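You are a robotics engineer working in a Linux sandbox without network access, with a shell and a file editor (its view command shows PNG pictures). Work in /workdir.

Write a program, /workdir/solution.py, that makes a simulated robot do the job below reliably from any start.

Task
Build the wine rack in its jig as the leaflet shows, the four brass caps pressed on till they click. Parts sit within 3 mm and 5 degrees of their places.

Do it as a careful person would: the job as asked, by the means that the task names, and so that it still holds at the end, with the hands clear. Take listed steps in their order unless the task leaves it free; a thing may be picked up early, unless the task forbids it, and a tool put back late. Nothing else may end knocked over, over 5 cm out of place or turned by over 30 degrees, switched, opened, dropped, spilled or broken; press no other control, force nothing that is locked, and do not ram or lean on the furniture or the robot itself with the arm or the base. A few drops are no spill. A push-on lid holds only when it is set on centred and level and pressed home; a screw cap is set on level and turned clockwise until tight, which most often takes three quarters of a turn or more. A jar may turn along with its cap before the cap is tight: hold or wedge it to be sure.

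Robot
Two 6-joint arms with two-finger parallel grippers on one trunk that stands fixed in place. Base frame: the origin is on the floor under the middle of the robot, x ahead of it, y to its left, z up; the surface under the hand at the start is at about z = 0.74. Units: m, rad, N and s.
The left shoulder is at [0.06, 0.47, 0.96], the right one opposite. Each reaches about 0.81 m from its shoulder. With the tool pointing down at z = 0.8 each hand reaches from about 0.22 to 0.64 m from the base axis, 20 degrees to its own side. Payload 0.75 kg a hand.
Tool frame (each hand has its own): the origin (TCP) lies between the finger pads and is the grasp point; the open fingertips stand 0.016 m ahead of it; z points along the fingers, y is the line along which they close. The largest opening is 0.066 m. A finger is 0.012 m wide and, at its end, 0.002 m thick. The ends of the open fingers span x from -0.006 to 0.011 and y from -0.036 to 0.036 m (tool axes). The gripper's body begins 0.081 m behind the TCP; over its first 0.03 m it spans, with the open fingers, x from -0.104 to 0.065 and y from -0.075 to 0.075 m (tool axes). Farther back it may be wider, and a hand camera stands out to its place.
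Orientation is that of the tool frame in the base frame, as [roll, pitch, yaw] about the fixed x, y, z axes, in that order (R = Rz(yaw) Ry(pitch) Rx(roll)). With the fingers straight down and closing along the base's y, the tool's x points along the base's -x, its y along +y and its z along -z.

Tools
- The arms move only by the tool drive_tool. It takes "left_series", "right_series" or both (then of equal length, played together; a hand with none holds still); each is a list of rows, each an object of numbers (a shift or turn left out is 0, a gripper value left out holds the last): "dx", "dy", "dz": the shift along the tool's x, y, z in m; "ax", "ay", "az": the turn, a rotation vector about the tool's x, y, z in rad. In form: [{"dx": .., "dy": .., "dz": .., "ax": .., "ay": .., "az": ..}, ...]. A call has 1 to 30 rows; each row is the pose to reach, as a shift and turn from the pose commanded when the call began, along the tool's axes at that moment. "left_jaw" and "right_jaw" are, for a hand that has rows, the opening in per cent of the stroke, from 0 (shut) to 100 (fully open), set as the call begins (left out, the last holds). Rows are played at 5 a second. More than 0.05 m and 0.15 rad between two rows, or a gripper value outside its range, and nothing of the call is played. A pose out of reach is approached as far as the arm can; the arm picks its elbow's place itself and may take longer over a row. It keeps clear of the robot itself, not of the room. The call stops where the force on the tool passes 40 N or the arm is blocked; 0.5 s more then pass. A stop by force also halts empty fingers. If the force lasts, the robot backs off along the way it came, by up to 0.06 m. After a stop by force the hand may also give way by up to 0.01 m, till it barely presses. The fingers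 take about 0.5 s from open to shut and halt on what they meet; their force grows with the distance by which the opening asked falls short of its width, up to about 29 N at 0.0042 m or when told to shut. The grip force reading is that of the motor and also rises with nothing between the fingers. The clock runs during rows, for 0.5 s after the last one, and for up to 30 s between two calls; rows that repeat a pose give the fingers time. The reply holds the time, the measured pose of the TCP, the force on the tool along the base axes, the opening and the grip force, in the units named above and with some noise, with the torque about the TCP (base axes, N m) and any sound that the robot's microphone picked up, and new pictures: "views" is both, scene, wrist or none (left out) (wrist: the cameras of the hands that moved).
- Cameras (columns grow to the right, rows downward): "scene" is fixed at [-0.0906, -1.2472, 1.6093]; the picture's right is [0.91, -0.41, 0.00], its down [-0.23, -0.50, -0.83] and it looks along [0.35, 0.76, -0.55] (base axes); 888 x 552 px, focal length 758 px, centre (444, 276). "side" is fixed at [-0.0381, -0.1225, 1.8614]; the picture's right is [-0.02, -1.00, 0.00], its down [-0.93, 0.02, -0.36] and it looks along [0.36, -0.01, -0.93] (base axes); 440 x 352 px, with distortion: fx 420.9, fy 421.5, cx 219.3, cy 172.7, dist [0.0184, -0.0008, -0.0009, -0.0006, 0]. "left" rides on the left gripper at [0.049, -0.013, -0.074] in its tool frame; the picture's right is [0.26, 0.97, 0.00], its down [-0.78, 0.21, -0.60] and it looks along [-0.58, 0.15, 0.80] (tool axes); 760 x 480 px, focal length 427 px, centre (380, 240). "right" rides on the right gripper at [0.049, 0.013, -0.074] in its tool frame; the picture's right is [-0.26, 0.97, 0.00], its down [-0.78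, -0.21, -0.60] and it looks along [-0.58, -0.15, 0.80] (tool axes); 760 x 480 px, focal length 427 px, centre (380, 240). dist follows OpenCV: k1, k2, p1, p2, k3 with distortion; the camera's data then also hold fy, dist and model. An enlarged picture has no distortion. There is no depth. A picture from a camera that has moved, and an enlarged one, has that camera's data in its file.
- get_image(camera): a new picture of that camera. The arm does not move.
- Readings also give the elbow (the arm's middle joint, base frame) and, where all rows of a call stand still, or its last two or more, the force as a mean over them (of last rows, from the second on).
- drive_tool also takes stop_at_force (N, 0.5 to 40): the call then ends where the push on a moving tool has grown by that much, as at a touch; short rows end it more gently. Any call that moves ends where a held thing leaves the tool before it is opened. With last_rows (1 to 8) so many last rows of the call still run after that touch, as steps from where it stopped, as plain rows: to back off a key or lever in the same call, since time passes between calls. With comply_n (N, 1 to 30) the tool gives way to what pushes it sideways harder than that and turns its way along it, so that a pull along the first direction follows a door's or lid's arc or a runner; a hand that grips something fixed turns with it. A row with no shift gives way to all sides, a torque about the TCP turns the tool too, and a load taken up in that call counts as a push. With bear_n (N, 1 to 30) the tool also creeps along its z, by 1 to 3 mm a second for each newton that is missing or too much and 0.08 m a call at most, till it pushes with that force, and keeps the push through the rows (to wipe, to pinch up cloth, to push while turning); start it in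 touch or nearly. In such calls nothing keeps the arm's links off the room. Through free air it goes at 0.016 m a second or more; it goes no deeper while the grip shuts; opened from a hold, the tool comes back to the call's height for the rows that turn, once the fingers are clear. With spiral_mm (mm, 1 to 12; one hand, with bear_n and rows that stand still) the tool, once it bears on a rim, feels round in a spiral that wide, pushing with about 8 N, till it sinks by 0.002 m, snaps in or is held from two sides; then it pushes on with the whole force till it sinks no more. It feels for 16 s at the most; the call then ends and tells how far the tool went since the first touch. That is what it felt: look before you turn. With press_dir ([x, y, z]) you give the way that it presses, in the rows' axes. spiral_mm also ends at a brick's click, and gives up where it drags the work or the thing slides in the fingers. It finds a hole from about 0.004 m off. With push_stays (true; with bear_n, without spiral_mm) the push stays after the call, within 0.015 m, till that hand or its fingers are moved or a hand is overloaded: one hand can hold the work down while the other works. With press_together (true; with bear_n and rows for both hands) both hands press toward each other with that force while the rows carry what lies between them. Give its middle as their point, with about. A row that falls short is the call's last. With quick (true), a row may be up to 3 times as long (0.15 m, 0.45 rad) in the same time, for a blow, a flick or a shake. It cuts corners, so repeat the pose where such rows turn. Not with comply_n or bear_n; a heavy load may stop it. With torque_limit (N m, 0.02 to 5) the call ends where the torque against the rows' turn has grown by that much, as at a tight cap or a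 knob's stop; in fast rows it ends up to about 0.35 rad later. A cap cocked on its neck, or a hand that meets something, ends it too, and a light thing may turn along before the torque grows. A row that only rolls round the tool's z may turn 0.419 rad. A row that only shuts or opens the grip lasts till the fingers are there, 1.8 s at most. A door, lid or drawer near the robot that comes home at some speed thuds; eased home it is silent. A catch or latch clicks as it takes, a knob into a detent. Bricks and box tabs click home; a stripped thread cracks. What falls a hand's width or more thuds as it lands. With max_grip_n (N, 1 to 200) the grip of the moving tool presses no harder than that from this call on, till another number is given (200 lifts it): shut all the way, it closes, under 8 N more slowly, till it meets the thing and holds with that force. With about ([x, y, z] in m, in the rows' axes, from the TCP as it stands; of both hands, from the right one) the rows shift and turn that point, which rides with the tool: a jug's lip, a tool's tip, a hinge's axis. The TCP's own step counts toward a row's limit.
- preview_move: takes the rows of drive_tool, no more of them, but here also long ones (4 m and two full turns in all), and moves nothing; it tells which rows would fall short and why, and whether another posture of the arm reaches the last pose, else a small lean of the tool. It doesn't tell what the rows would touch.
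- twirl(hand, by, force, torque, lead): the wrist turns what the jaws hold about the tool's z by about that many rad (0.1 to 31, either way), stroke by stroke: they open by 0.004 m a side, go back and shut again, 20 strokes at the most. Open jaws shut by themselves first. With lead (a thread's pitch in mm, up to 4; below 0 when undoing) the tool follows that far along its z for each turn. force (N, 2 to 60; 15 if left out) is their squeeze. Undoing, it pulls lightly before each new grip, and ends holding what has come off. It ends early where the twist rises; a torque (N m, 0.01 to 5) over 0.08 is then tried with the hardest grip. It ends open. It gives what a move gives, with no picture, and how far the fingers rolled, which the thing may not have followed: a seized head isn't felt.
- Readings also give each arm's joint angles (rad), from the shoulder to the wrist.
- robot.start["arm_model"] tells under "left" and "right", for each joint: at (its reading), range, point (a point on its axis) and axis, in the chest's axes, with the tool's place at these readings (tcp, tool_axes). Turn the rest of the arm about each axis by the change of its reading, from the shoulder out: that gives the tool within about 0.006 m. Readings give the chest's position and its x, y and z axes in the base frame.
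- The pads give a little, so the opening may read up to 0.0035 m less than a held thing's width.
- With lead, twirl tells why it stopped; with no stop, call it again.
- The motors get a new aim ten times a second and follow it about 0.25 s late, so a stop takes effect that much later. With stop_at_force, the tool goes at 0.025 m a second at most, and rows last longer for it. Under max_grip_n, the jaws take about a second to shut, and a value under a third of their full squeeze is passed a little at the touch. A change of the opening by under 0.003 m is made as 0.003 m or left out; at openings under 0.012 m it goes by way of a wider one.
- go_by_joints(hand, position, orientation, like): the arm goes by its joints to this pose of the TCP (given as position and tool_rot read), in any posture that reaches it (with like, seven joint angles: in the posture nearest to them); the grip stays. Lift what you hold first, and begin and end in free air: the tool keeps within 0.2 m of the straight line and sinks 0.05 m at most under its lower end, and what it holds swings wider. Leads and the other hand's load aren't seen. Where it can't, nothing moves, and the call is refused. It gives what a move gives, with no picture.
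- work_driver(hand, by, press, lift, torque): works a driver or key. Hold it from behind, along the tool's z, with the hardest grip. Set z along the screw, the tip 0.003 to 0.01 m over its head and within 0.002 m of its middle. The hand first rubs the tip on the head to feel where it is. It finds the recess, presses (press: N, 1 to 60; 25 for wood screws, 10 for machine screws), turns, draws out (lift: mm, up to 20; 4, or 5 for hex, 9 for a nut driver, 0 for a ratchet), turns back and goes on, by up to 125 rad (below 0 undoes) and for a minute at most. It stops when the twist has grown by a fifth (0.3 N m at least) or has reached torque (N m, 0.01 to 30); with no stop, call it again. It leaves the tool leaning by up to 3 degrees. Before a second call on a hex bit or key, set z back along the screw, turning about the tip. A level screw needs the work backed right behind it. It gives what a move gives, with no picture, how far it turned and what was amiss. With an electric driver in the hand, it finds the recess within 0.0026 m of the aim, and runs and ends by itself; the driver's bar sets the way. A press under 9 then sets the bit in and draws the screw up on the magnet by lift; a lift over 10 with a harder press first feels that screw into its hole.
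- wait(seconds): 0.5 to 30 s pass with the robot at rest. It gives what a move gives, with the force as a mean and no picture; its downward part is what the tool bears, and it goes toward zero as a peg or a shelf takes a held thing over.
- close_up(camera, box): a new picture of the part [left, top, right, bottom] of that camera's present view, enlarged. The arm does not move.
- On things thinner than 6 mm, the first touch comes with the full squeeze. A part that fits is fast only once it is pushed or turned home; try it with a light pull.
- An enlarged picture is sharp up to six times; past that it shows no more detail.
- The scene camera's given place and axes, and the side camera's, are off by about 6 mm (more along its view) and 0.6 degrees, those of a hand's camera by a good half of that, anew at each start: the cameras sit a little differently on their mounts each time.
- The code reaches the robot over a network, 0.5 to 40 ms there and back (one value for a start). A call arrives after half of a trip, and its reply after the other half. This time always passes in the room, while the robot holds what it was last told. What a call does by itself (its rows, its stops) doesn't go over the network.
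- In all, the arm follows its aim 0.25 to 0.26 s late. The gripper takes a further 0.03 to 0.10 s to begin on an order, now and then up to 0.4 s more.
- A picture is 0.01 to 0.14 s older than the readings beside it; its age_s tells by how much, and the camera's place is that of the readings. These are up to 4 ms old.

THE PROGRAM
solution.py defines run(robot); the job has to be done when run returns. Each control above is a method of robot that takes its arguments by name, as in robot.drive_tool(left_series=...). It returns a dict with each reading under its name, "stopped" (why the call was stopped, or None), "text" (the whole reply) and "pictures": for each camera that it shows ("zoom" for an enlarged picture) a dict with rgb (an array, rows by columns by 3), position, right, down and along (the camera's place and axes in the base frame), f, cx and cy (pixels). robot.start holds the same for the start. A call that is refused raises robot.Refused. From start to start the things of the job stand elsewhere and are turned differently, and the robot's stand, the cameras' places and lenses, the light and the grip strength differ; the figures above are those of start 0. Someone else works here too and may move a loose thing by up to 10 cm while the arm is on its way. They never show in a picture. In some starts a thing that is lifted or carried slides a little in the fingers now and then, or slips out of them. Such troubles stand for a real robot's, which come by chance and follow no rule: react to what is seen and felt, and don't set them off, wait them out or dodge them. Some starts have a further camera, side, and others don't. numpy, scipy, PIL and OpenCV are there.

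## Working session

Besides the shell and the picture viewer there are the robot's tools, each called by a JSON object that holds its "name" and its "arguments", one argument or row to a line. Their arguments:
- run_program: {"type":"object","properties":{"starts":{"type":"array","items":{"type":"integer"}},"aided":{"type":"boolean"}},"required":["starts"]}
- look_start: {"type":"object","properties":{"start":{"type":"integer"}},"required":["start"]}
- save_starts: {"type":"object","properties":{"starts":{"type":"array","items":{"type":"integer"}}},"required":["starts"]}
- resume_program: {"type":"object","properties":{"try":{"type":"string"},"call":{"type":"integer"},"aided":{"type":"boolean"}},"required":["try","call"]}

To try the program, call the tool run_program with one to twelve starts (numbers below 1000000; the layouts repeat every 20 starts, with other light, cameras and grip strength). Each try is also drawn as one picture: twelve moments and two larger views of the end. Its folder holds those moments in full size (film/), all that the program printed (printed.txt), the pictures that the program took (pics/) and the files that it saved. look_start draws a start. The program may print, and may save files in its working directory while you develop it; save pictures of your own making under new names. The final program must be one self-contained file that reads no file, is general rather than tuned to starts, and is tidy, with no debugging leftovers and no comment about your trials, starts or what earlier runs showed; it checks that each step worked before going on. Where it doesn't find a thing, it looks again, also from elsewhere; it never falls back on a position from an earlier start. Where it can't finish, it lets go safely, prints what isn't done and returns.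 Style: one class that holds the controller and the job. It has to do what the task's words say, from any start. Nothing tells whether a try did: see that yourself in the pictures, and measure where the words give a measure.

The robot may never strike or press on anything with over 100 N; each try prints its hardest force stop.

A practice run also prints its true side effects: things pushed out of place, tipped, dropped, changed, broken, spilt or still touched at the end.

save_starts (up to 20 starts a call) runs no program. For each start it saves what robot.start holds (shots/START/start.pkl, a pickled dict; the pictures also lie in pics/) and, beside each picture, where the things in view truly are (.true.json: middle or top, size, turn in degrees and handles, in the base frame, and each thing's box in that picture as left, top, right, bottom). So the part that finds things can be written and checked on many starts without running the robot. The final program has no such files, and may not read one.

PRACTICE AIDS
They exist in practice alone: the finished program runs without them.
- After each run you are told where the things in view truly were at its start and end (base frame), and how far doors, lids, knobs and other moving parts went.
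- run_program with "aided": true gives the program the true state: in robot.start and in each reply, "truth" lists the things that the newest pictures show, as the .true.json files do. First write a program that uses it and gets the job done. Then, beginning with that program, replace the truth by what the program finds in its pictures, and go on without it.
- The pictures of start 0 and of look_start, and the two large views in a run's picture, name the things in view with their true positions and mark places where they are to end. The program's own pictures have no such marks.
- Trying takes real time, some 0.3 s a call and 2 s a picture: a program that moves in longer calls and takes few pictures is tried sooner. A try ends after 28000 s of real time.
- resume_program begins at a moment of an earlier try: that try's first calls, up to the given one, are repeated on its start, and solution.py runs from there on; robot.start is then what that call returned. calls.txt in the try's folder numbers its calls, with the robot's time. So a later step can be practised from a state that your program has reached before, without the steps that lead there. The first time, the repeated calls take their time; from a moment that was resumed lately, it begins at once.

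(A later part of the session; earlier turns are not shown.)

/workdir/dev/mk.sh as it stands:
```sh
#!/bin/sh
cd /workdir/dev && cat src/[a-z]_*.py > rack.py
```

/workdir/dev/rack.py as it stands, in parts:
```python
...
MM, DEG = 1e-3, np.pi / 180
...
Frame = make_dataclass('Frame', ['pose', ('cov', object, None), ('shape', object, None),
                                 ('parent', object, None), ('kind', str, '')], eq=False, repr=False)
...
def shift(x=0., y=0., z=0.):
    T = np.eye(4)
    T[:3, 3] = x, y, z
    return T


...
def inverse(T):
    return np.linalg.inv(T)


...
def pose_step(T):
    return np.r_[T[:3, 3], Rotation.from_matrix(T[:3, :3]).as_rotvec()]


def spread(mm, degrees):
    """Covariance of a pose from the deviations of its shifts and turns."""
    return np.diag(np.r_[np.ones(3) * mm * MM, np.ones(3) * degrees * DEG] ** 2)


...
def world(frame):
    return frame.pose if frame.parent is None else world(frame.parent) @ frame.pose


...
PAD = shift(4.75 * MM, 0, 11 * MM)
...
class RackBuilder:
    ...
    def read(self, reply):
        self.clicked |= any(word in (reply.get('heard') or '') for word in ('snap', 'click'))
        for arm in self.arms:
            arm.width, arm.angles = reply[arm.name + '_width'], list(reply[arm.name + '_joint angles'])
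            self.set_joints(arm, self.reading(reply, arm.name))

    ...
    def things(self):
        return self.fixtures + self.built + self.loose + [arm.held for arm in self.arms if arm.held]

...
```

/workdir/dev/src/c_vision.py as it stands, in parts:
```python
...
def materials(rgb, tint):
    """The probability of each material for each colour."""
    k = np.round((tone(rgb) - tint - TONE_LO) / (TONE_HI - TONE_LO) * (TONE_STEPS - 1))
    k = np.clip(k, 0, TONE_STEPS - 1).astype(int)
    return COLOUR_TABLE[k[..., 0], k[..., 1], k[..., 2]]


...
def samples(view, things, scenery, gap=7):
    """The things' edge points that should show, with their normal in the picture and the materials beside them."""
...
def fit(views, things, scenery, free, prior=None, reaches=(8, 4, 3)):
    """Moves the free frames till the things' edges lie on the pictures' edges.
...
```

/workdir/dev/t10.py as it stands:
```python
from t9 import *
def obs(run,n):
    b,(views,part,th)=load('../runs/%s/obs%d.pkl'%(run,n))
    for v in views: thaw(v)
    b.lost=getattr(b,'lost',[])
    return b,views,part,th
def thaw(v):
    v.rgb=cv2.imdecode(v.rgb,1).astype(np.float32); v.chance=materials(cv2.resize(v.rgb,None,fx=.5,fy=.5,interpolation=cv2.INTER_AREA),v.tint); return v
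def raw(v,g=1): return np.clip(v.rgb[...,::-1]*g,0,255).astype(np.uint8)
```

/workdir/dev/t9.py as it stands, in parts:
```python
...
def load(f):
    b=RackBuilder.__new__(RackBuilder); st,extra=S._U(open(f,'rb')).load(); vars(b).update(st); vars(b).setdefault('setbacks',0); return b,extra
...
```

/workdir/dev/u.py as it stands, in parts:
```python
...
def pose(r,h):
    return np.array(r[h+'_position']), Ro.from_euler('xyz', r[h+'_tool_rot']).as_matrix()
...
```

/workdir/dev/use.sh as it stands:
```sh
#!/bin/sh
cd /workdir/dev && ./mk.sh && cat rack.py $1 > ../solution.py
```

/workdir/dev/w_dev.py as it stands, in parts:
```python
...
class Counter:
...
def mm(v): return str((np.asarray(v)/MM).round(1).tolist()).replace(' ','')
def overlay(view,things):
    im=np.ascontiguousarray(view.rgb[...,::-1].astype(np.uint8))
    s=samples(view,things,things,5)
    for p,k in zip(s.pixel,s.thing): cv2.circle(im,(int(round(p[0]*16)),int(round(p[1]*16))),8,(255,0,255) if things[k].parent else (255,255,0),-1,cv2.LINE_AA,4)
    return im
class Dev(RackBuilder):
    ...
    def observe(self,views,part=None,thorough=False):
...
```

View /workdir/dev/m1.png

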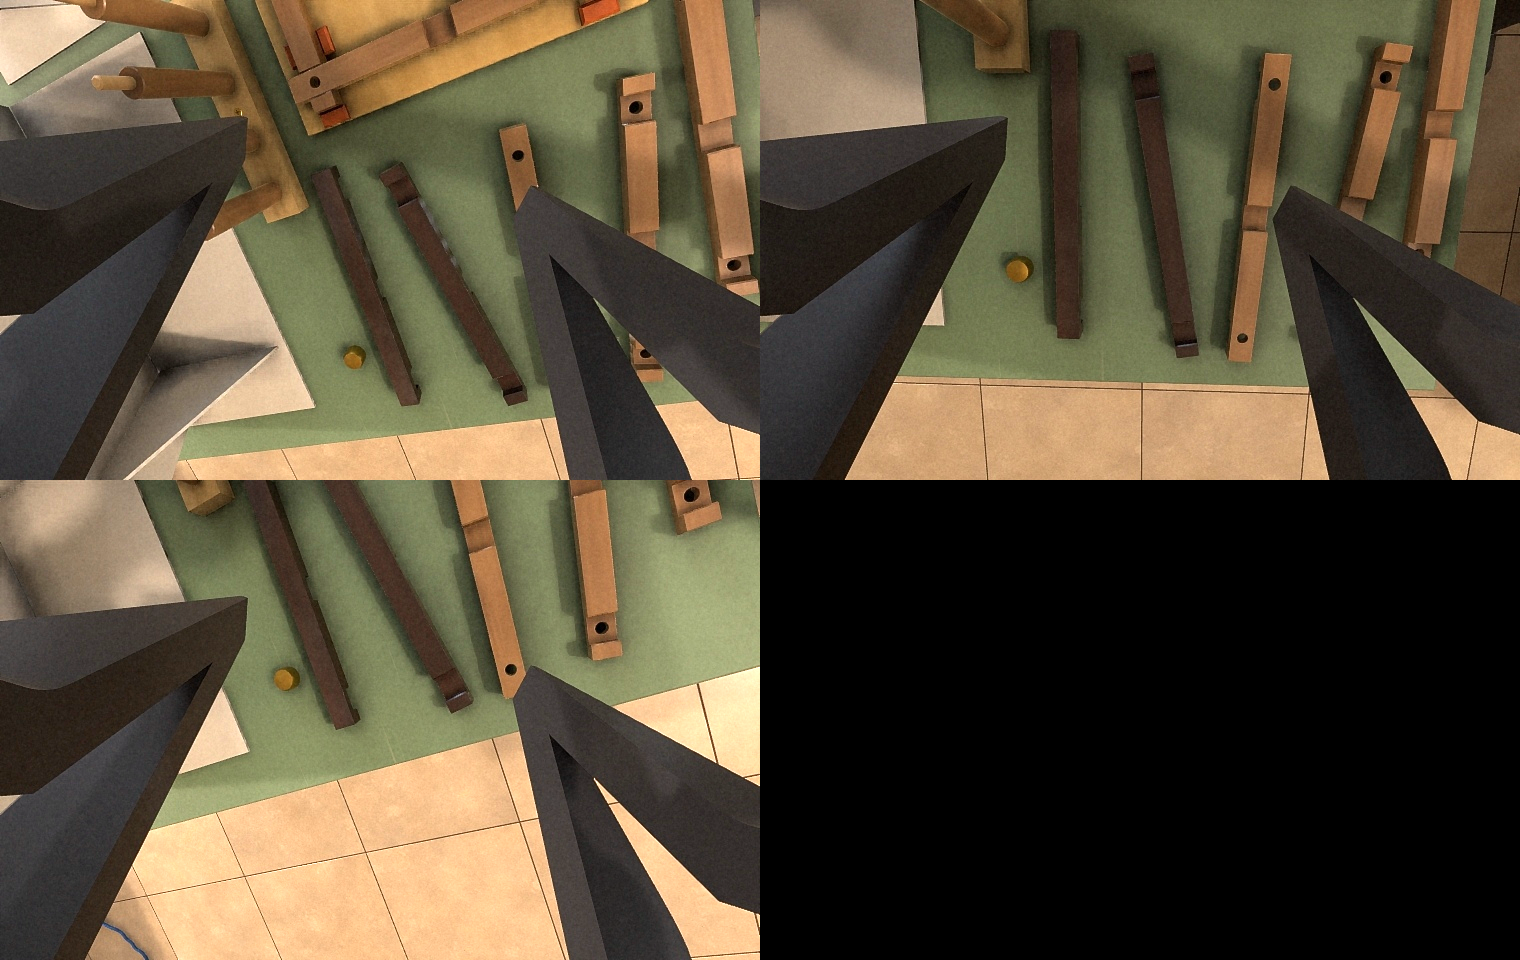

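```bash
cd /workdir; sed -n 58,66p runs/021_start19/calls.txt | cut -c1-150; cat > solution.py <<'E'
import cv2, numpy as np
def run(robot):
    ims=[robot.get_image(camera='right')['pictures']['right']['rgb']]
    for jaw in (38,33,30,25,0):
        r=robot.drive_tool(right_series=[{}]*3,right_jaw=jaw); print(jaw,r['right_width'],r['right_grip_force'],r['right_position'])
        ims.append(robot.get_image(camera='right')['pictures']['right']['rgb'])
    cv2.imwrite('x.png',np.vstack([np.hstack(ims[:2]),np.hstack(ims[2:4]),np.hstack(ims[4:])])[...,::-1])
E
```

```text
58 111.6 s drive_tool
59 112.3 s go_by_joints
60 112.4 s get_image
61 114.4 s drive_tool
62 116.0 s drive_tool
63 117.3 s drive_tool
64 119.5 s drive_tool
65 121.5 s drive_tool
66 128.6 s drive_tool
```

{"name": "resume_program", "arguments": {
  "try": "021_start19",
  "call": 62
}}

```text
start 19: the program ran to its end; ended at 122 s after 11 calls; force stops 0; side effects: none; picture: runs/022_start19/film.png
truly, at the start (base frame, m): oak rail middle [0.318, 0.228, 0.749], turned -92.0 degrees; oak rail middle [0.385, -0.409, 0.749], turned -86.0 degrees; oak cross bar middle [0.485, -0.418, 0.749], turned -90.0 degrees; oak cross bar middle [0.424, 0.212, 0.749], turned -88.0 degrees; dark cross bar middle [0.555, 0.224, 0.749], turned -87.0 degrees; dark key bar middle [0.588, -0.386, 0.749], turned -91.0 degrees; oak rail middle [0.374, 0.191, 0.749], turned 92.0 degrees; oak rail middle [0.32, -0.279, 0.749], turned -81.0 degrees; oak cross bar middle [0.438, -0.401, 0.749], turned -89.0 degrees; oak cross bar middle [0.493, 0.186, 0.749], turned -93.0 degrees; dark cross bar middle [0.538, -0.374, 0.749], turned -92.0 degrees; dark key bar middle [0.627, 0.244, 0.749],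 turned -99.0 degrees; oak post middle [0.648, 0.09, 0.819], turned 90.0 degrees; oak post middle [0.648, 0.04, 0.819], turned 90.0 degrees; oak post middle [0.648, -0.01, 0.819], turned 90.0 degrees; oak post middle [0.648, -0.06, 0.819], turned 90.0 degrees
truly, at the end (base frame, m): oak rail middle [0.318, 0.228, 0.749], turned -92.0 degrees; oak rail middle [0.385, -0.409, 0.749], turned -86.0 degrees; oak cross bar middle [0.485, -0.418, 0.749], turned -90.0 degrees; oak cross bar middle [0.424, 0.212, 0.749], turned -88.0 degrees; dark cross bar middle [0.555, 0.224, 0.749], turned -87.0 degrees; dark key bar middle [0.588, -0.386, 0.749], turned -91.0 degrees; oak rail middle [0.374, 0.191, 0.749], turned 92.0 degrees; oak rail middle [0.32, -0.279, 0.749], turned -81.0 degrees; oak cross bar middle [0.438, -0.401, 0.749], turned -89.0 degrees; oak cross bar middle [0.493, 0.186, 0.749], turned -93.0 degrees; dark cross bar middle [0.538, -0.374, 0.749], turned -92.0 degrees; dark key bar middle [0.627, 0.244, 0.749], turned -99.0 degrees; oak post middle [0.648, 0.09, 0.819], turned 90.0 degrees; oak post middle [0.648, 0.04, 0.819], turned 90.0 degrees; oak post middle [0.648, -0.01, 0.819], turned 90.0 degrees; oak post middle [0.648, -0.06, 0.819], turned 90.0 degrees
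38 0.0249 0.1 [0.6252, -0.1206, 0.7613]
33 0.0219 0.1 [0.6249, -0.1204, 0.7612]
30 0.0189 0.0 [0.6257, -0.1207, 0.7614]
25 0.0159 0.1 [0.6254, -0.1211, 0.7616]
0 0.0 18.3 [0.6252, -0.1202, 0.7627]
```

View /workdir/runs/022_start19/x.png

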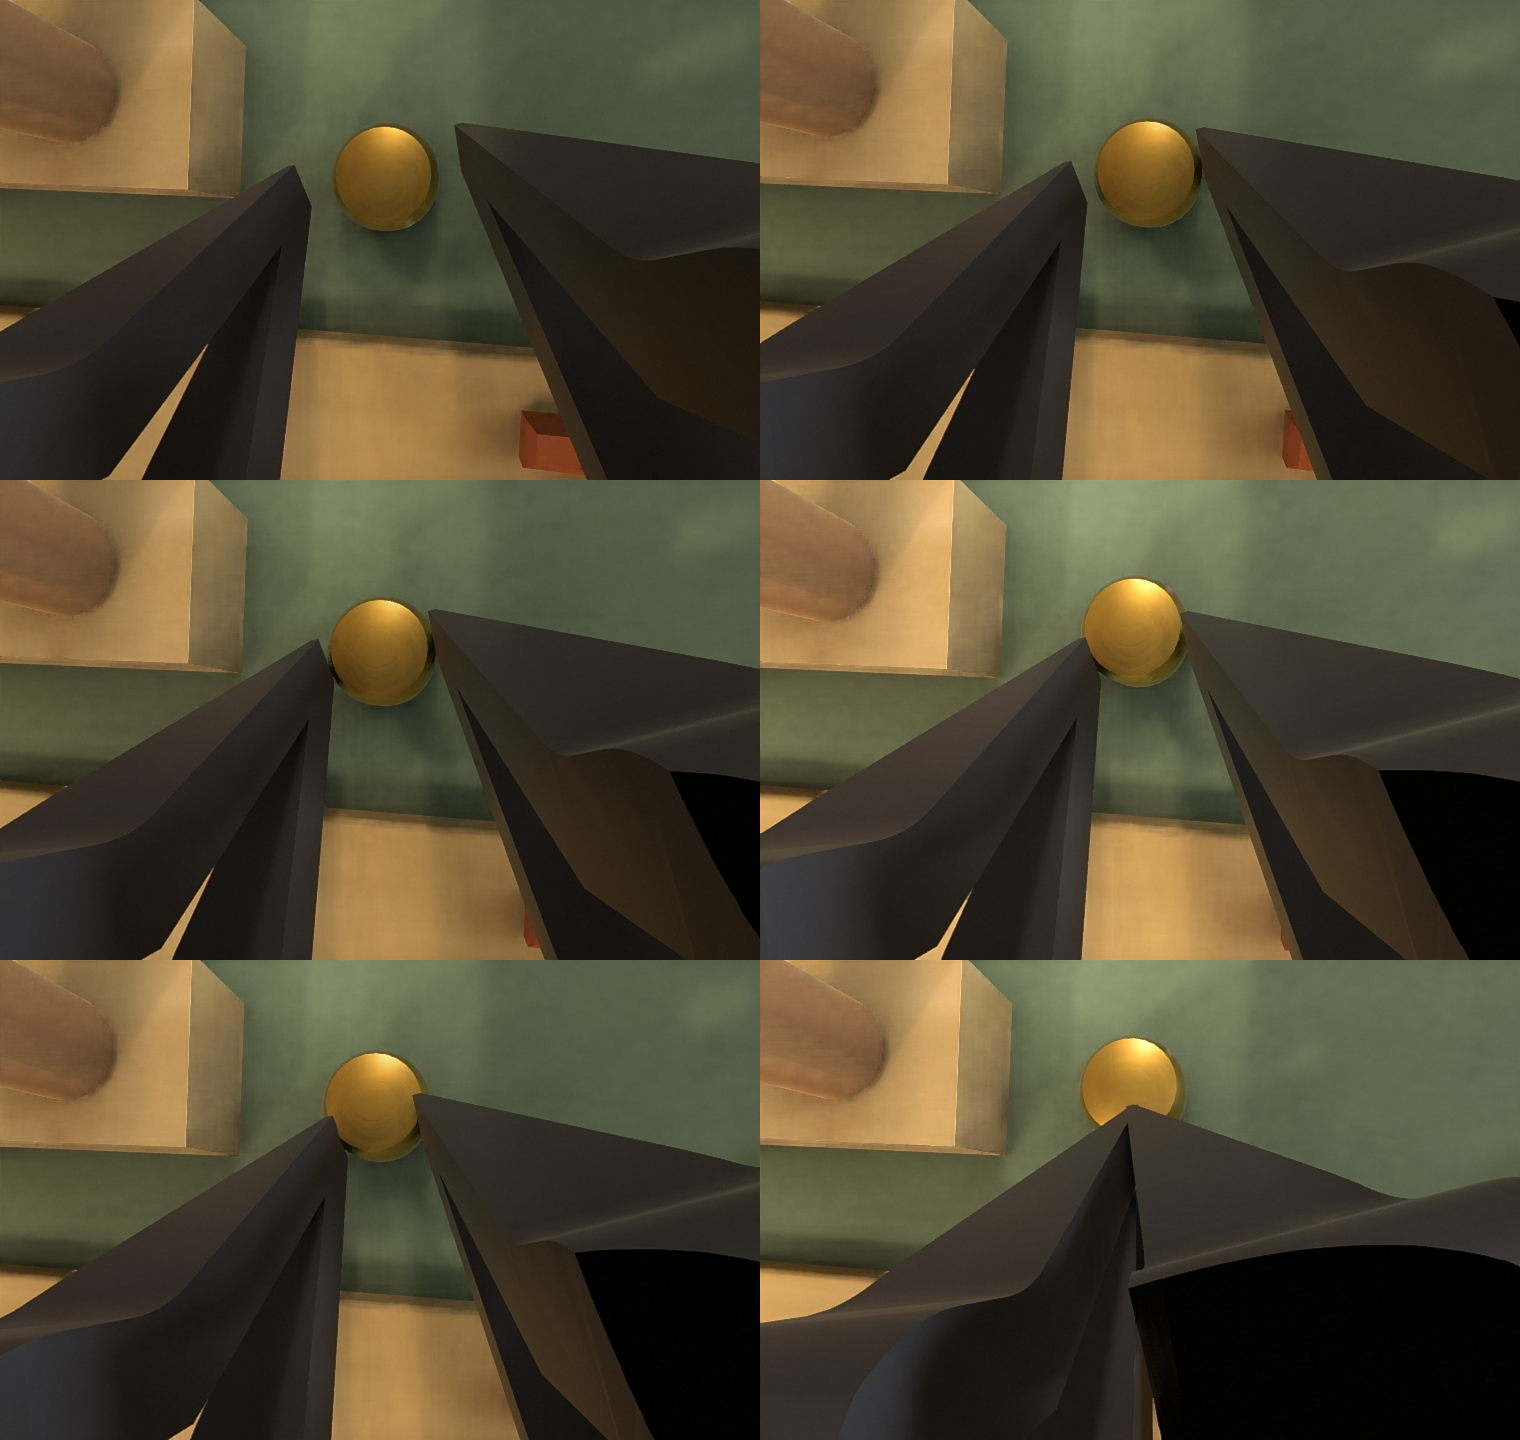

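```bash
cd /workdir; dev/use.sh dev/w_dev.py 2>/dev/null || (cd dev; ./use.sh w_dev.py); cd dev; cat > a27.py <<'E'
from t10 import *
b,views,part,th=obs('021_start19',60)
v=views[0]; arm=v.arm
print('f',v.f,'jaws',mm(arm.jaws.pose[:3,3]),(pose_step(arm.jaws.pose)[3:]/DEG).round(1),'jaws sd',mm(np.sqrt(np.diag(arm.jaws.cov))[:3]),'hand sd',mm(np.sqrt(np.diag(arm.hand.cov))[:3]))
p0=arm.hand.pose
print(b.observe(views,part),mm(arm.hand.pose[:3,3]-p0[:3,3]),mm(world(arm.jaws)[:3,3]),'hand sd',mm(np.sqrt(np.diag(arm.hand.cov))[:3]))
def ov(v):
    im=S.overlay(v,b.things())
    s=samples(Record(**{**vars(v),'blinds':[]}),arm.fingers,arm.fingers,5)
    for p in s.pixel: cv2.circle(im,(int(p[0]*16),int(p[1]*16)),8,(0,255,0),-1,cv2.LINE_AA,4)
    return im
i0=ov(v)
A={a[0]:a for a in pickle.load(open('../runs/021_start19/all.pkl','rb'))}
for n in (61,62): b.read(A[n][4])
rgb=cv2.imread('../runs/022_start19/x.png')[:480,:760,::-1].astype(np.float32)
w=Record(**{**vars(v),'rgb':rgb,'chance':materials(cv2.resize(rgb,None,fx=.5,fy=.5,interpolation=cv2.INTER_AREA),v.tint)})
print('cap in jaws',mm((inverse(world(arm.jaws))@part.pose)[:3,3]),'pad',mm((world(arm.jaws)@PAD)[:3,3]))
i1=ov(w); p0=world(arm.jaws)@PAD
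print(b.observe([w],part),mm((world(arm.jaws)@PAD)[:3,3]-p0[:3,3]),'cap in jaws',mm((inverse(world(arm.jaws))@part.pose)[:3,3]),mm(part.pose[:3,3]))
i2=ov(w)
cv2.imwrite('m1.png',np.vstack([np.hstack([i0,i1]),np.hstack([i2,i2*0])]))
E
python3 a27.py
```

```text
f 426.8 jaws [3.1,3.9,-4.7] [ 1.  -0.2  1.4] jaws sd [0.2,0.2,0.4] hand sd [1.9,1.9,1.5]
True [1.8,-1.2,0.1] [135.7,-44.5,41.4] hand sd [0.1,0.1,0.1]
cap in jaws [-1.6,-0.5,18.1] pad [171.2,-35.8,1.4]
True [0.2,0.0,-0.2] cap in jaws [-1.8,-0.5,17.8] [170.0,-35.6,-8.1]
```

View /workdir/dev/m1.png

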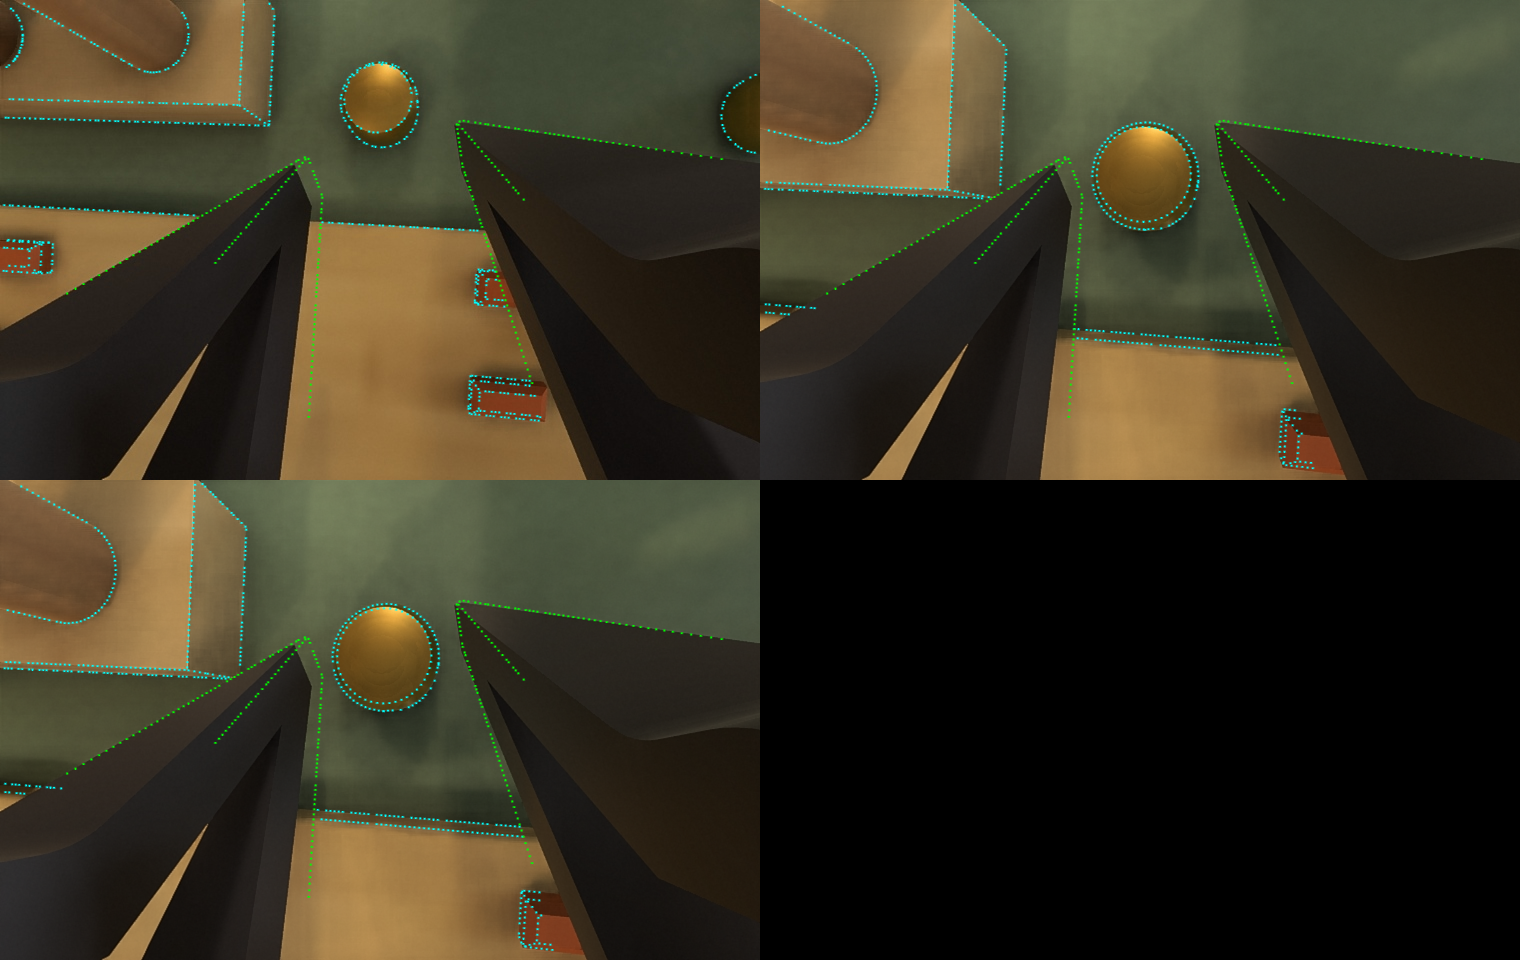

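```bash
cd /workdir/dev; cat > a28.py <<'E'
from t10 import *
import glob,re
for run in sorted(glob.glob('../runs/021_start*')):
    fs=sorted(glob.glob(run+'/state*.pkl'),key=lambda f:int(re.findall(r'\d+',f)[-1]))
    J=np.array([[pose_step(a.jaws.pose) for a in load(f)[0].arms] for f in fs])/np.r_[[MM]*3,[DEG]*3]
    for k in (0,1):
        print(run[-7:],'lr'[k],'first',J[0,k].round(1),'last',J[-1,k].round(1),'max dev',np.abs(J[:,k]-J[-1,k]).max(0).round(1))
    if run.endswith('19'): print(J[:,1].round(1)[:12])
E
python3 a28.py; sed -n '/^def samples/,/^def colours_at/p' src/c_vision.py
```

```text
start19 l first [-3.3 -0.   1.7 -1.9 -0.1 -0.8] last [-3.3 -0.   1.7 -2.  -0.1 -0.9] max dev [0.3 0.4 0.1 0.1 0.3 0.1]
start19 r first [ 2.9  5.2 -4.2  1.  -0.1  1.5] last [  5.3   3.6 -11.1   1.4   0.2   0.8] max dev [2.4 1.7 6.9 0.4 0.6 0.6]
[[ 2.9  5.2 -4.2  1.  -0.1  1.5]
 [ 3.1  3.9 -4.7  1.  -0.2  1.4]
 [ 3.3  4.9 -5.5  1.2 -0.1  1.4]
 [ 3.5  3.7 -5.8  1.1 -0.2  1.3]
 [ 3.5  3.7 -5.8  1.1 -0.2  1.3]
 [ 3.5  3.7 -5.8  1.1 -0.2  1.3]
 [ 3.5  3.5 -5.8  1.2 -0.3  1.3]
 [ 3.4  3.6 -5.7  1.2 -0.3  1.3]
 [ 3.4  3.5 -5.8  1.2 -0.4  1.3]
 [ 3.4  3.5 -5.8  1.3 -0.4  1.3]
 [ 3.4  3.5 -5.8  1.3 -0.4  1.3]
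 [ 3.4  3.5 -5.9  1.3 -0.4  1.3]]
start22 l first [ 2.9 -0.4  0.2 -2.2  0.  -0.9] last [ 3.2  0.  -0.2 -2.1 -0.4 -0.8] max dev [0.2 0.4 0.5 0.1 0.4 0.1]
start22 r first [-1.7  2.7  4.4  1.4  0.1  0.8] last [-1.4  2.4  4.4  1.4 -0.2  0.8] max dev [0.2 0.3 0.2 0.1 0.4 0. ]
start23 l first [ 2.9 -2.1 -4.8 -1.6  0.3 -1.1] last [ 3.2 -1.8 -5.3 -1.5 -0.2 -1.1] max dev [0.4 0.3 0.6 0.1 0.5 0. ]
start23 r first [-5.8  0.3  7.4  1.6 -0.1  0.7] last [-5.6 -0.1  7.5  1.6 -0.6  0.5] max dev [0.3 0.4 0.2 0.1 0.4 0.1]
start27 l first [ 0.  -3.8  0.5 -1.4  0.2 -0.8] last [ 0.2 -3.5  0.4 -1.4 -0.2 -0.8] max dev [0.2 0.3 0.2 0.1 0.4 0. ]
start27 r first [-3.2 -1.1 -4.7  2.2 -0.3  1.5] last [-2.8 -1.6 -5.1  1.9 -0.9  1.4] max dev [0.4 0.5 0.6 0.2 0.6 0.2]
start28 l first [-1.7 -0.6  2.1 -1.7 -0.  -0.8] last [-1.5 -0.2  2.1 -1.6 -0.4 -0.8] max dev [0.2 0.4 0.1 0.1 0.4 0.1]
start28 r first [-1.7  1.7  2.5  1.6 -0.   0.9] last [-1.4  1.3  2.1  1.5 -0.5  0.8] max dev [0.3 0.4 0.4 0.2 0.4 0.1]
start29 l first [-2.5  1.9 -2.1 -2.  -0.3 -1.4] last [-2.3  2.4 -2.1 -1.9 -0.7 -1.4] max dev [0.3 0.5 0.1 0.1 0.4 0. ]
start29 r first [-6.8 -1.1  1.   2.2 -0.5  1.1] last [-6.6 -1.7  1.   2.1 -1.   0.9] max dev [0.3 0.6 0.2 0.2 0.5 0.2]
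start30 l first [ 2.  -4.7  1.2 -0.8  0.3 -0.9] last [ 2.2 -4.4  1.  -0.7 -0.1 -0.9] max dev [0.2 0.3 0.3 0.1 0.3 0. ]
start30 r first [ 0.1 -0.2 -2.9  1.8 -0.1  0.9] last [ 0.4 -0.7 -3.2  1.7 -0.6  0.9] max dev [0.3 0.4 0.4 0.1 0.5 0.1]
start33 l first [ 3.3  2.4  7.8 -2.1  0.2 -1.1] last [ 3.2  2.5  8.1 -2.4  0.2 -1.3] max dev [0.3 0.5 0.3 0.2 0.4 0.1]
start33 r first [ 0.7 -0.7  2.   2.1  0.3  1.1] last [ 0.5 -0.7  2.3  2.1  0.2  1.1] max dev [0.4 0.5 0.3 0.2 0.4 0.1]
start34 l first [ 3.1  2.3  3.3 -2.   0.6 -0.9] last [ 3.4  2.8  2.8 -1.9  0.2 -0.9] max dev [0.3 0.5 0.5 0.1 0.4 0.1]
start34 r first [-4.6 -1.7  3.5  2.1 -0.3  1.4] last [-4.3 -2.2  3.3  2.  -0.8  1.3] max dev [0.3 0.5 0.2 0.  0.4 0.1]
start36 l first [-0.9 -0.5 -1.8 -1.7  0.2 -1.4] last [-0.9 -0.5 -1.8 -1.8  0.2 -1.4] max dev [0.3 0.5 0.3 0.1 0.2 0.1]
start36 r first [-0.6 -1.7 -3.   2.3 -0.   1.3] last [-0.6 -1.7 -3.   2.3 -0.1  1.4] max dev [0.3 0.6 0.1 0.2 0.4 0.1]
start38 l first [ 1.  -2.3  0.1 -1.9  0.2 -0.6] last [ 1.3 -2.1 -0.4 -1.9 -0.1 -0.7] max dev [0.4 0.2 0.5 0.  0.3 0.1]
start38 r first [ 1.9  1.3 -2.   1.7  0.2  0.7] last [ 2.4  1.  -2.7  1.6 -0.2  0.6] max dev [0.5 0.3 0.9 0.1 0.4 0.1]
start39 l first [-3.6  1.1  2.4 -1.9 -0.3 -1.4] last [-3.4  1.5  2.5 -1.9 -0.7 -1.4] max dev [0.2 0.4 0.2 0.1 0.4 0. ]
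start39 r first [-3.4  1.7 -2.5  1.6 -0.1  1.3] last [-3.3  1.3 -2.6  1.4 -0.6  1.2] max dev [0.2 0.4 0.1 0.2 0.5 0.1]
def samples(view, things, scenery, gap=7):
    """The things' edge points that should show, with their normal in the picture and the materials beside them."""
    found = [outline(view, thing, gap) for thing in things]
    point, pixel, depth, run = [np.concatenate(column) for column in zip(*found)]
    thing = np.repeat(np.arange(len(things)), [len(row[0]) for row in found])
    normal = np.c_[-run[:, 1], run[:, 0]]
    hit, material, owner = [a.reshape(3, -1) for a in
                            cast(view, np.r_[pixel, pixel - 2 * normal, pixel + 2 * normal], scenery)]
    own = owner[1:] == np.array([(scenery + view.blinds).index(each) for each in things])[thing]
    use = (hit[0] > depth - 1.1 * MM) & (own | (hit[1:] > depth - 3 * MM - 12 * depth / view.f)).all(0)
    return Record(point=point[use], pixel=pixel[use], normal=normal[use], thing=thing[use],
                  sides=material[1:, use].T)


def jacobian(view, seen, things, free):
    """How each sample's pixel moves with steps of the free frames: samples x 2 x parameters."""
    C, riding = world(view.camera), chain(view.camera)
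    J = np.zeros((len(seen.point), 2, 6 * len(free)))
    for k in np.unique(seen.thing):
        use, carrying = seen.thing == k, chain(things[k])
        places = carry(world(things[k]), seen.point[use])
        p = carry(inverse(C), places)
        lens = view.f / p[:, 2, None, None] * (C[:3, :2].T - (p[:, :2] / p[:, 2:])[:, :, None] * C[:3, 2])
        for i, frame in enumerate(free):
            sign = (frame in carrying) - (frame in riding)
            if sign:
                T = world(frame)
                local = sign * lens @ T[:3, :3]
                J[use, :, 6 * i:6 * i + 6] = np.dstack([local, np.cross(carry(inverse(T), places)[:, None], local)])
    return J


def find_edges(view, seen, reach):
    """The three likeliest edges of the picture along each sample's normal: offsets, scores and contrasts."""
    at = seen.pixel[:, None] + np.arange(-reach - 3, reach + 4)[:, None] * seen.normal[:, None]
    run = seen.normal[:, None, ::-1] * [1, -1]
    profile = np.mean([cv2.remap(view.rgb, (at + k * run).astype(np.float32), None, cv2.INTER_LINEAR,
                                 borderMode=cv2.BORDER_REPLICATE) for k in range(-2, 3)], 0)
    tones, rows, n = tone(profile), np.arange(len(profile)), 2 * reach + 1
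    strength = np.linalg.norm((tones[:, 3:-1] - tones[:, 1:-3]) * [1, 2, 1], axis=2)
    peak = (strength[:, 1:-1] >= strength[:, :-2]) & (strength[:, 1:-1] > strength[:, 2:])
    chance = materials((profile[:, 1:] + profile[:, :-1]) / 2, view.tint)
    a, b = chance[rows, :, seen.sides[:, 0]], chance[rows, :, seen.sides[:, 1]]
    suits = np.where(seen.sides[:, :1] == seen.sides[:, 1:], .5 * np.minimum(a[:, :n], a[:, 5:]),
                     .9 * np.clip(a[:, :n] - a[:, 5:] + b[:, 5:] - b[:, :n], 0, 1))
    contrast = peak * np.clip((strength[:, 1:-1] - .03) / .15, 0, 1)
    score = contrast * (.1 + suits)
    best, rows = np.argsort(-score, 1)[:, :3], rows[:, None]
    slope = ((profile[:, 3:-1] - profile[:, 1:-3]) ** 2).sum(2)
    before, on, after = [slope[rows, best + k] for k in range(3)]
    return best - reach + 1.3 * (after - before) / (before + on + after + 1e-6), score[rows, best], contrast[rows, best]


def search(view, things, scenery, free, rng, count=1500):
    """Moves the free frames to where the things' outlines best part the picture's materials."""
    seen = samples(view, things, scenery, 9)
    use = rng.permutation(np.flatnonzero(seen.sides[:, 0] != seen.sides[:, 1]))[:350]
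    if len(use) < 10:
        return
    root = np.linalg.cholesky(block_diag(*[frame.cov for frame in free]))
    J = (jacobian(view, seen, things, free)[use] @ root).reshape(-1, len(root)).astype(np.float32)
    metric = J.T @ J / len(use)
    steps = rng.normal(size=(count, len(root)))
    for scale in np.geomspace(max(np.sqrt(np.trace(metric)) / 4, 3), 2.5, 5):
        chance = np.pad(cv2.GaussianBlur(view.chance, (0, 0), scale / 3), ((1, 1), (1, 1), (0, 0)))
        height, width, depth = chance.shape
        at = (seen.pixel[use] + (steps.astype(np.float32) @ J.T).reshape(len(steps), -1, 2)) / 2 + 1.25
        score = -.004 * (steps ** 2).sum(1)
        for side in (-1, 1):
            cell = np.clip(at + side * scale / 2 * seen.normal[use], 0, [width - 1, height - 1]).astype(int)
            k = (cell[..., 1] * width + cell[..., 0]) * depth
            score += side * (chance.take(k + seen.sides[use, 1]) - chance.take(k + seen.sides[use, 0])).mean(1) / 2
        order = np.argsort(-score)
        jitter = np.linalg.cholesky(np.linalg.inv(metric / (.45 * scale) ** 2 + 3 * np.eye(len(root))))
        parents = order[(rng.random(count // 2) ** 2 * count / 25).astype(int)]
        steps = np.r_[steps[order[:1]], steps[parents] + rng.normal(size=(count // 2, len(root))) @ jitter.T]
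    for frame, step in zip(free, (root @ steps[0]).reshape(-1, 6)):
        frame.pose = frame.pose @ step_pose(step)


def fit(views, things, scenery, free, prior=None, reaches=(8, 4, 3)):
    """Moves the free frames till the things' edges lie on the pictures' edges.

    Gives the frames' covariances and, by view and thing, how many edge points should show, how many do,
    and how many lie on a crisp edge of whatever colours.
    """
    prior = [frame.pose for frame in free] if prior is None else prior
    known = information = block_diag(*[np.linalg.inv(frame.cov) for frame in free])
    due = found = crisp = np.zeros((len(views), len(things)))
    for reach in reaches:
        rows = []
        for k, view in enumerate(views):
            seen = samples(view, things, scenery)
            if len(seen.point):
                rows.append((np.einsum('ij,ijk->ik', seen.normal, jacobian(view, seen, things, free)),
                             *find_edges(view, seen, reach), seen.thing + k * len(things)))
        if not rows:
            break
        J, offset, score, contrast, tally = [np.concatenate(column) for column in zip(*rows)]
        moved = np.concatenate([pose_step(inverse(pose) @ frame.pose) for pose, frame in zip(prior, free)])
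        step = np.zeros(len(moved))
        for width in np.geomspace(.7 * reach, max(.8, reach / 5), 8):
            weight = score * np.exp(-.5 * ((offset - (J @ step)[:, None]) / width) ** 2)
            weight /= weight.sum(1, keepdims=True) + .2
            variance = max(width, 1.3) ** 2
            information = (J.T * weight.sum(1) / variance) @ J + known
            step = np.linalg.solve(information, J.T @ (weight * offset).sum(1) / variance - known @ moved)
        for frame, own in zip(free, step.reshape(-1, 6)):
            frame.pose = frame.pose @ step_pose(own)
        hits = (contrast * (np.abs(offset - (J @ step)[:, None]) < 1.3)).max(1)
        due, found, crisp = [np.bincount(tally, w, due.size).reshape(due.shape) for w in (None, weight.sum(1), hits)]
    cov = np.linalg.inv(information)
    return Record(due=due, found=found, crisp=crisp, support=found.sum() / max(due.sum(), 1),
                  cov={frame: cov[6 * i:6 * i + 6, 6 * i:6 * i + 6] for i, frame in enumerate(free)})


def align_along(view, bar, scenery):
    """Slides a lying bar along itself to where its ends and notches show best."""
    start, tries = bar.pose, []
    for x in np.arange(-17, 18) * 6 * MM:
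        bar.pose = start @ shift(x)
        result = fit([view], [bar], scenery, [bar], reaches=(9, 4))
        tries.append((result.crisp.sum() - result.due.sum() / 2, bar.pose) if x else
                     (result.crisp.sum() - result.due.sum() / 2 + 8, start))
    bar.pose = max(tries, key=lambda row: row[0])[1]


def pixel_grid(view, gap):
    x, y = np.meshgrid(*[np.arange(n // gap) * gap + (gap - 1) / 2 for n in view.size])
    return np.c_[x.ravel(), y.ravel()], x.shape


def colours_at(views, thing, scenery):
```

```bash
cd /workdir/dev; cat > a29.py <<'E'
from t10 import *
import glob,re
rows={}
for run in sorted(glob.glob('../runs/021_start*'))[1:9]:
    fs=sorted(glob.glob(run+'/obs*.pkl'),key=lambda f:int(re.findall(r'\d+',f)[-1]))
    prev=None
    for f in fs:
        b,(views,part,th)=load(f)
        if part.parent and th:
            a=[a for a in b.arms if a.held is part][0]
            rows.setdefault((a.name,'post' if part.kind=='post' else 'cap' if part.kind=='cap' else 'bar'),[]).append(pose_step(a.grip.pose)/np.r_[[MM]*3,[DEG]*3])
for k,v in sorted(rows.items()): print(k,len(v),np.mean(v,0).round(2),np.std(v,0).round(2))
E
python3 a29.py; sed -n '/^def spread/,/^def lying/p' src/a_geometry.py; sed -n '/^def outline/,/^def samples/p' src/c_vision.py
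```

```text
('left', 'bar') 98 [-0.09  0.4  -0.14  0.56 -0.18  0.28] [0.87 0.29 0.76 0.55 1.17 0.3 ]
('left', 'cap') 9 [ 0.62  0.24 -0.8   0.17 -0.19  0.03] [0.67 0.1  0.41 0.31 0.5  0.18]
('left', 'post') 46 [ 0.65  0.38 -0.92  0.89  0.16  0.94] [0.52 0.12 0.38 0.49 0.47 0.46]
('right', 'bar') 94 [-0.23 -0.41  0.06 -0.48 -0.09 -0.45] [0.49 0.2  0.63 0.59 0.82 0.27]
('right', 'cap') 24 [ 0.35 -0.29 -1.04 -0.15 -0.12 -0.07] [0.55 0.14 0.7  0.4  0.51 0.08]
('right', 'post') 20 [ 0.11 -0.31 -0.21 -0.85  0.42 -1.05] [1.65 0.09 0.76 0.36 0.29 0.25]
def spread(mm, degrees):
    """Covariance of a pose from the deviations of its shifts and turns."""
    return np.diag(np.r_[np.ones(3) * mm * MM, np.ones(3) * degrees * DEG] ** 2)


def lying(T, mm, degrees):
def outline(view, thing, gap):
    """Points about gap pixels apart on the edges that face the camera: place, pixel, depth and direction."""
    shape, T = thing.shape, world(thing)
    eye = carry(inverse(T), world(view.camera)[:3, 3])
    faces = (unit(eye - shape.edges[:, :1]) * shape.edges[:, 2:]).sum(-1)
    sharp = (shape.edges[:, 2] * shape.edges[:, 3]).sum(1) < .73
    facing = ((faces.max(1) > .02) & (sharp | (faces.min(1) < .02)))[shape.edge]
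    points, along = shape.points[facing], shape.along[facing]
    for r0, z0, r1, z1 in shape.cones:
        cosine = (r0 + (r1 - r0) / (z1 - z0) * (eye[2] - z0)) / np.hypot(*eye[:2])
        for side in (-1, 1) if abs(cosine) < 1 else ():
            angle = np.arctan2(eye[1], eye[0]) + side * np.arccos(cosine)
            low, high = [np.array([r * np.cos(angle), r * np.sin(angle), z]) for r, z in ((r0, z0), (r1, z1))]
            line = np.linspace(low, high, int((z1 - z0) / MM) + 2)[1:-1]
            points, along = np.r_[points, line], np.r_[along, np.tile(unit(high - low), (len(line), 1))]
    pixel, depth = project(view, carry(T, points))
    run = project(view, carry(T, points + along * MM))[0] - pixel
    use = np.flatnonzero((depth > .02) & (pixel > 3).all(1) & (pixel < view.size - 4).all(1))
    use = use[np.diff(np.cumsum(np.linalg.norm(run[use], axis=1)) // gap, prepend=-1) > 0]
    return points[use], pixel[use], depth[use], unit(run[use])


def samples(view, things, scenery, gap=7):
```

```bash
cd /workdir/dev; cat > a30.py <<'E'
from t10 import *
import glob,re
# collect finger views: (run, arm, width, view)
out=[]
for run in sorted(glob.glob('../runs/02[01]_start*')):
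    if '020_start19' in run: continue
    fs=sorted(glob.glob(run+'/obs*.pkl'),key=lambda f:int(re.findall(r'\d+',f)[-1])); cnt={}
    A=pickle.load(open(run+'/all.pkl','rb'))
    for f in fs:
        try: b,(views,part,th)=load(f)
        except Exception as e: break
        for v in views:
            a=v.arm; key=(a.name,round(a.width/.012))
            if a.held or v.f>500 or cnt.get(key,0)>=3: continue
            cnt[key]=cnt.get(key,0)+1
            out.append(dict(run=run[8:],arm=a.name,width=a.width,rgb=v.rgb,tint=v.tint,f=v.f,centre=v.centre,size=v.size,camera=a.camera.pose,jaws=a.jaws.pose))
pickle.dump(out,open('fingers.pkl','wb')); print(len(out)); import collections; print(collections.Counter((o['arm'],round(o['width'],2)) for o in out))
E
python3 a30.py
cat > t11.py <<'E'
from t10 import *
def rig(o,jaws=None,shape=finger_shape):
    J=Frame(o['jaws'].copy() if jaws is None else jaws,spread(2.5,.35))
    F=[Frame(shift(y=s*o['width']/2),None,shape(s),J) for s in (-1,1)]
    v=thaw(Record(rgb=o['rgb'],tint=o['tint'],f=o['f'],centre=o['centre'],size=o['size'],camera=Frame(o['camera']),blinds=F))
    return v,J,F
def draw(v,F,g=1.8):
    im=np.ascontiguousarray(raw(v,g)); s=samples(v,F,[],7)
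    for p in s.pixel: cv2.circle(im,(int(p[0]*16),int(p[1]*16)),8,(0,255,0),-1,cv2.LINE_AA,4)
    return im
E
cat > a31.py <<'E'
from t11 import *
O=pickle.load(open('fingers.pkl','rb'))
sel=[[o for o in O if o['run']=='021_start28' and o['arm']=='right' and abs(o['width']-w)<.006][0] for w in (.03,.066)]
rows=[]
for o in sel:
    v,J,F=rig(o); a=draw(v,F)
    J.pose=shift(*J.pose[:3,3]); J.cov=spread(3,.01); r=fit([v],F,[],[J],None,(10,6,4,3)); print(mm(o['jaws'][:3,3]),mm(J.pose[:3,3]),r.support)
    rows.append(np.hstack([a,draw(v,F)]))
cv2.imwrite('m1.png',np.vstack(rows))
E
python3 a31.py
```

```text
248
Counter({('right', 0.03): 130, ('left', 0.03): 117, ('right', 0.0): 1})Traceback (most recent call last):
  File "/workdir/dev/a31.py", line 3, in <module>
    sel=[[o for o in O if o['run']=='021_start28' and o['arm']=='right' and abs(o['width']-w)<.006][0] for w in (.03,.066)]
         ~~~~~~~~~~~~~~~~~~~~~~~~~~~~~~~~~~~~~~~~~~~~~~~~~~~~~~~~~~~~~~~~~~~~~~~~~~~~~~~~~~~~~~~~~~^^^
IndexError: list index out of range
```

View /workdir/dev/m1.png

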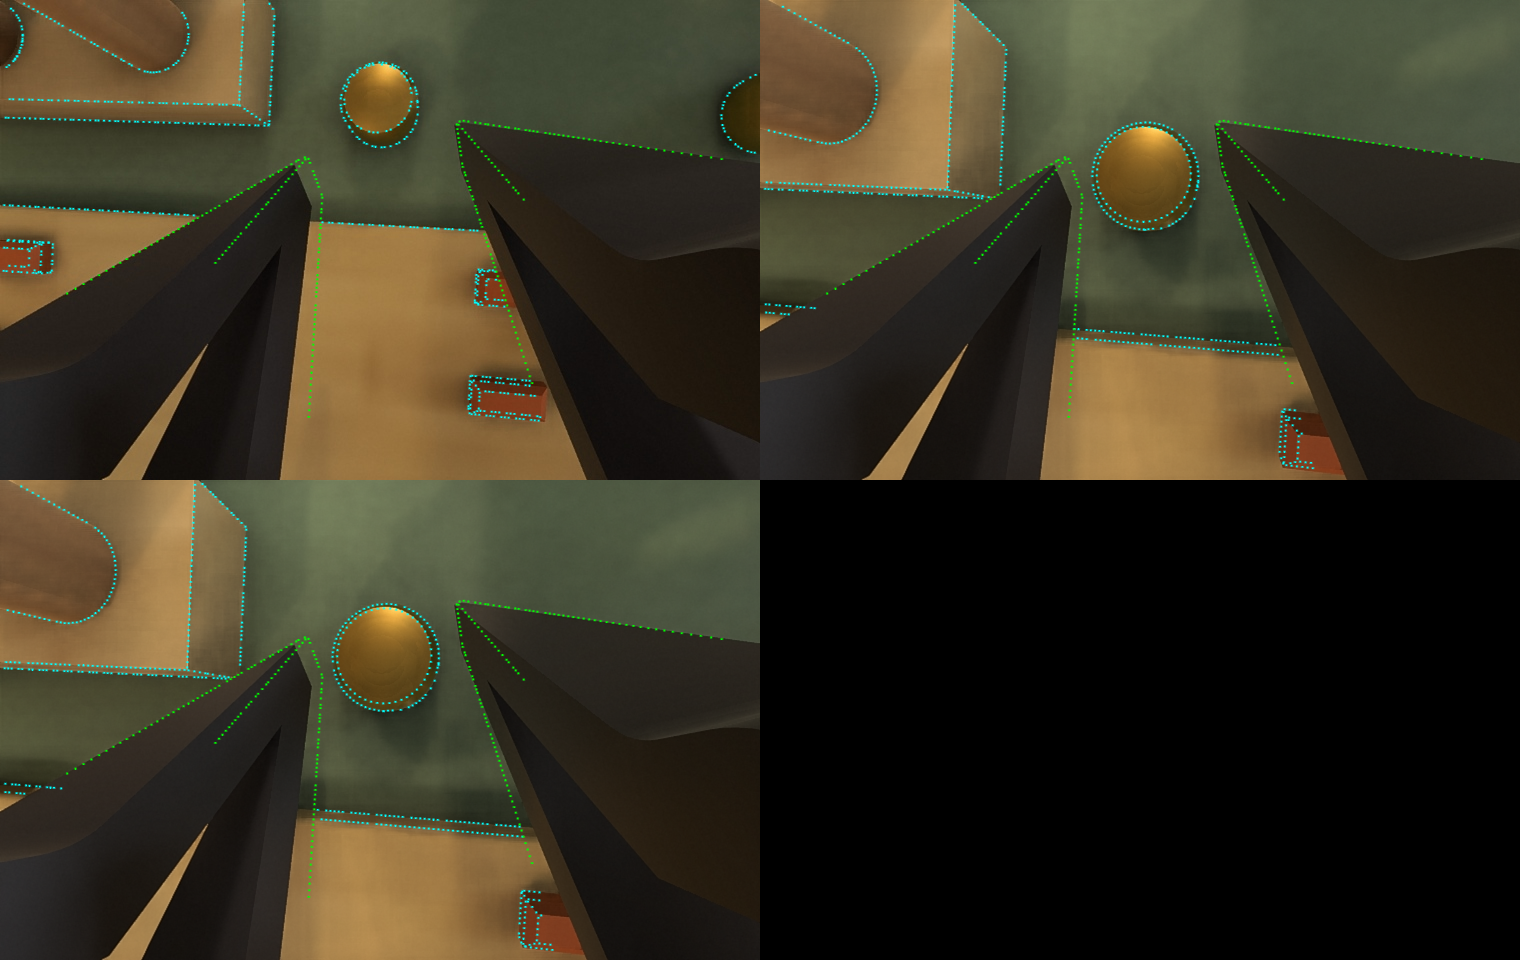

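```bash
cd /workdir/dev; cat > a32.py <<'E'
from t11 import *
import glob
O=[o for o in pickle.load(open('fingers.pkl','rb')) if o['width']<.05]
for run,arm in sorted({(o['run'],o['arm']) for o in O}):
    o=[o for o in O if (o['run'],o['arm'])==(run,arm)][0]
    for f in sorted(glob.glob('../runs/%s/pics/0[0-6]?_%s.png'%(run,arm)))[1:6]:
        O.append({**o,'width':.066,'rgb':cv2.imencode('.jpg',cv2.imread(f)[...,::-1],[1,97])[1]})
pickle.dump(O,open('fingers.pkl','wb')); print(len(O))
E
python3 a32.py; python3 a31.py
```

```text
478
[-1.4,1.3,2.5] [0.8,2.2,-3.2] 0.37729015080906997
[-1.4,1.3,2.5] [-1.3,1.6,1.5] 0.4561329383957618
```

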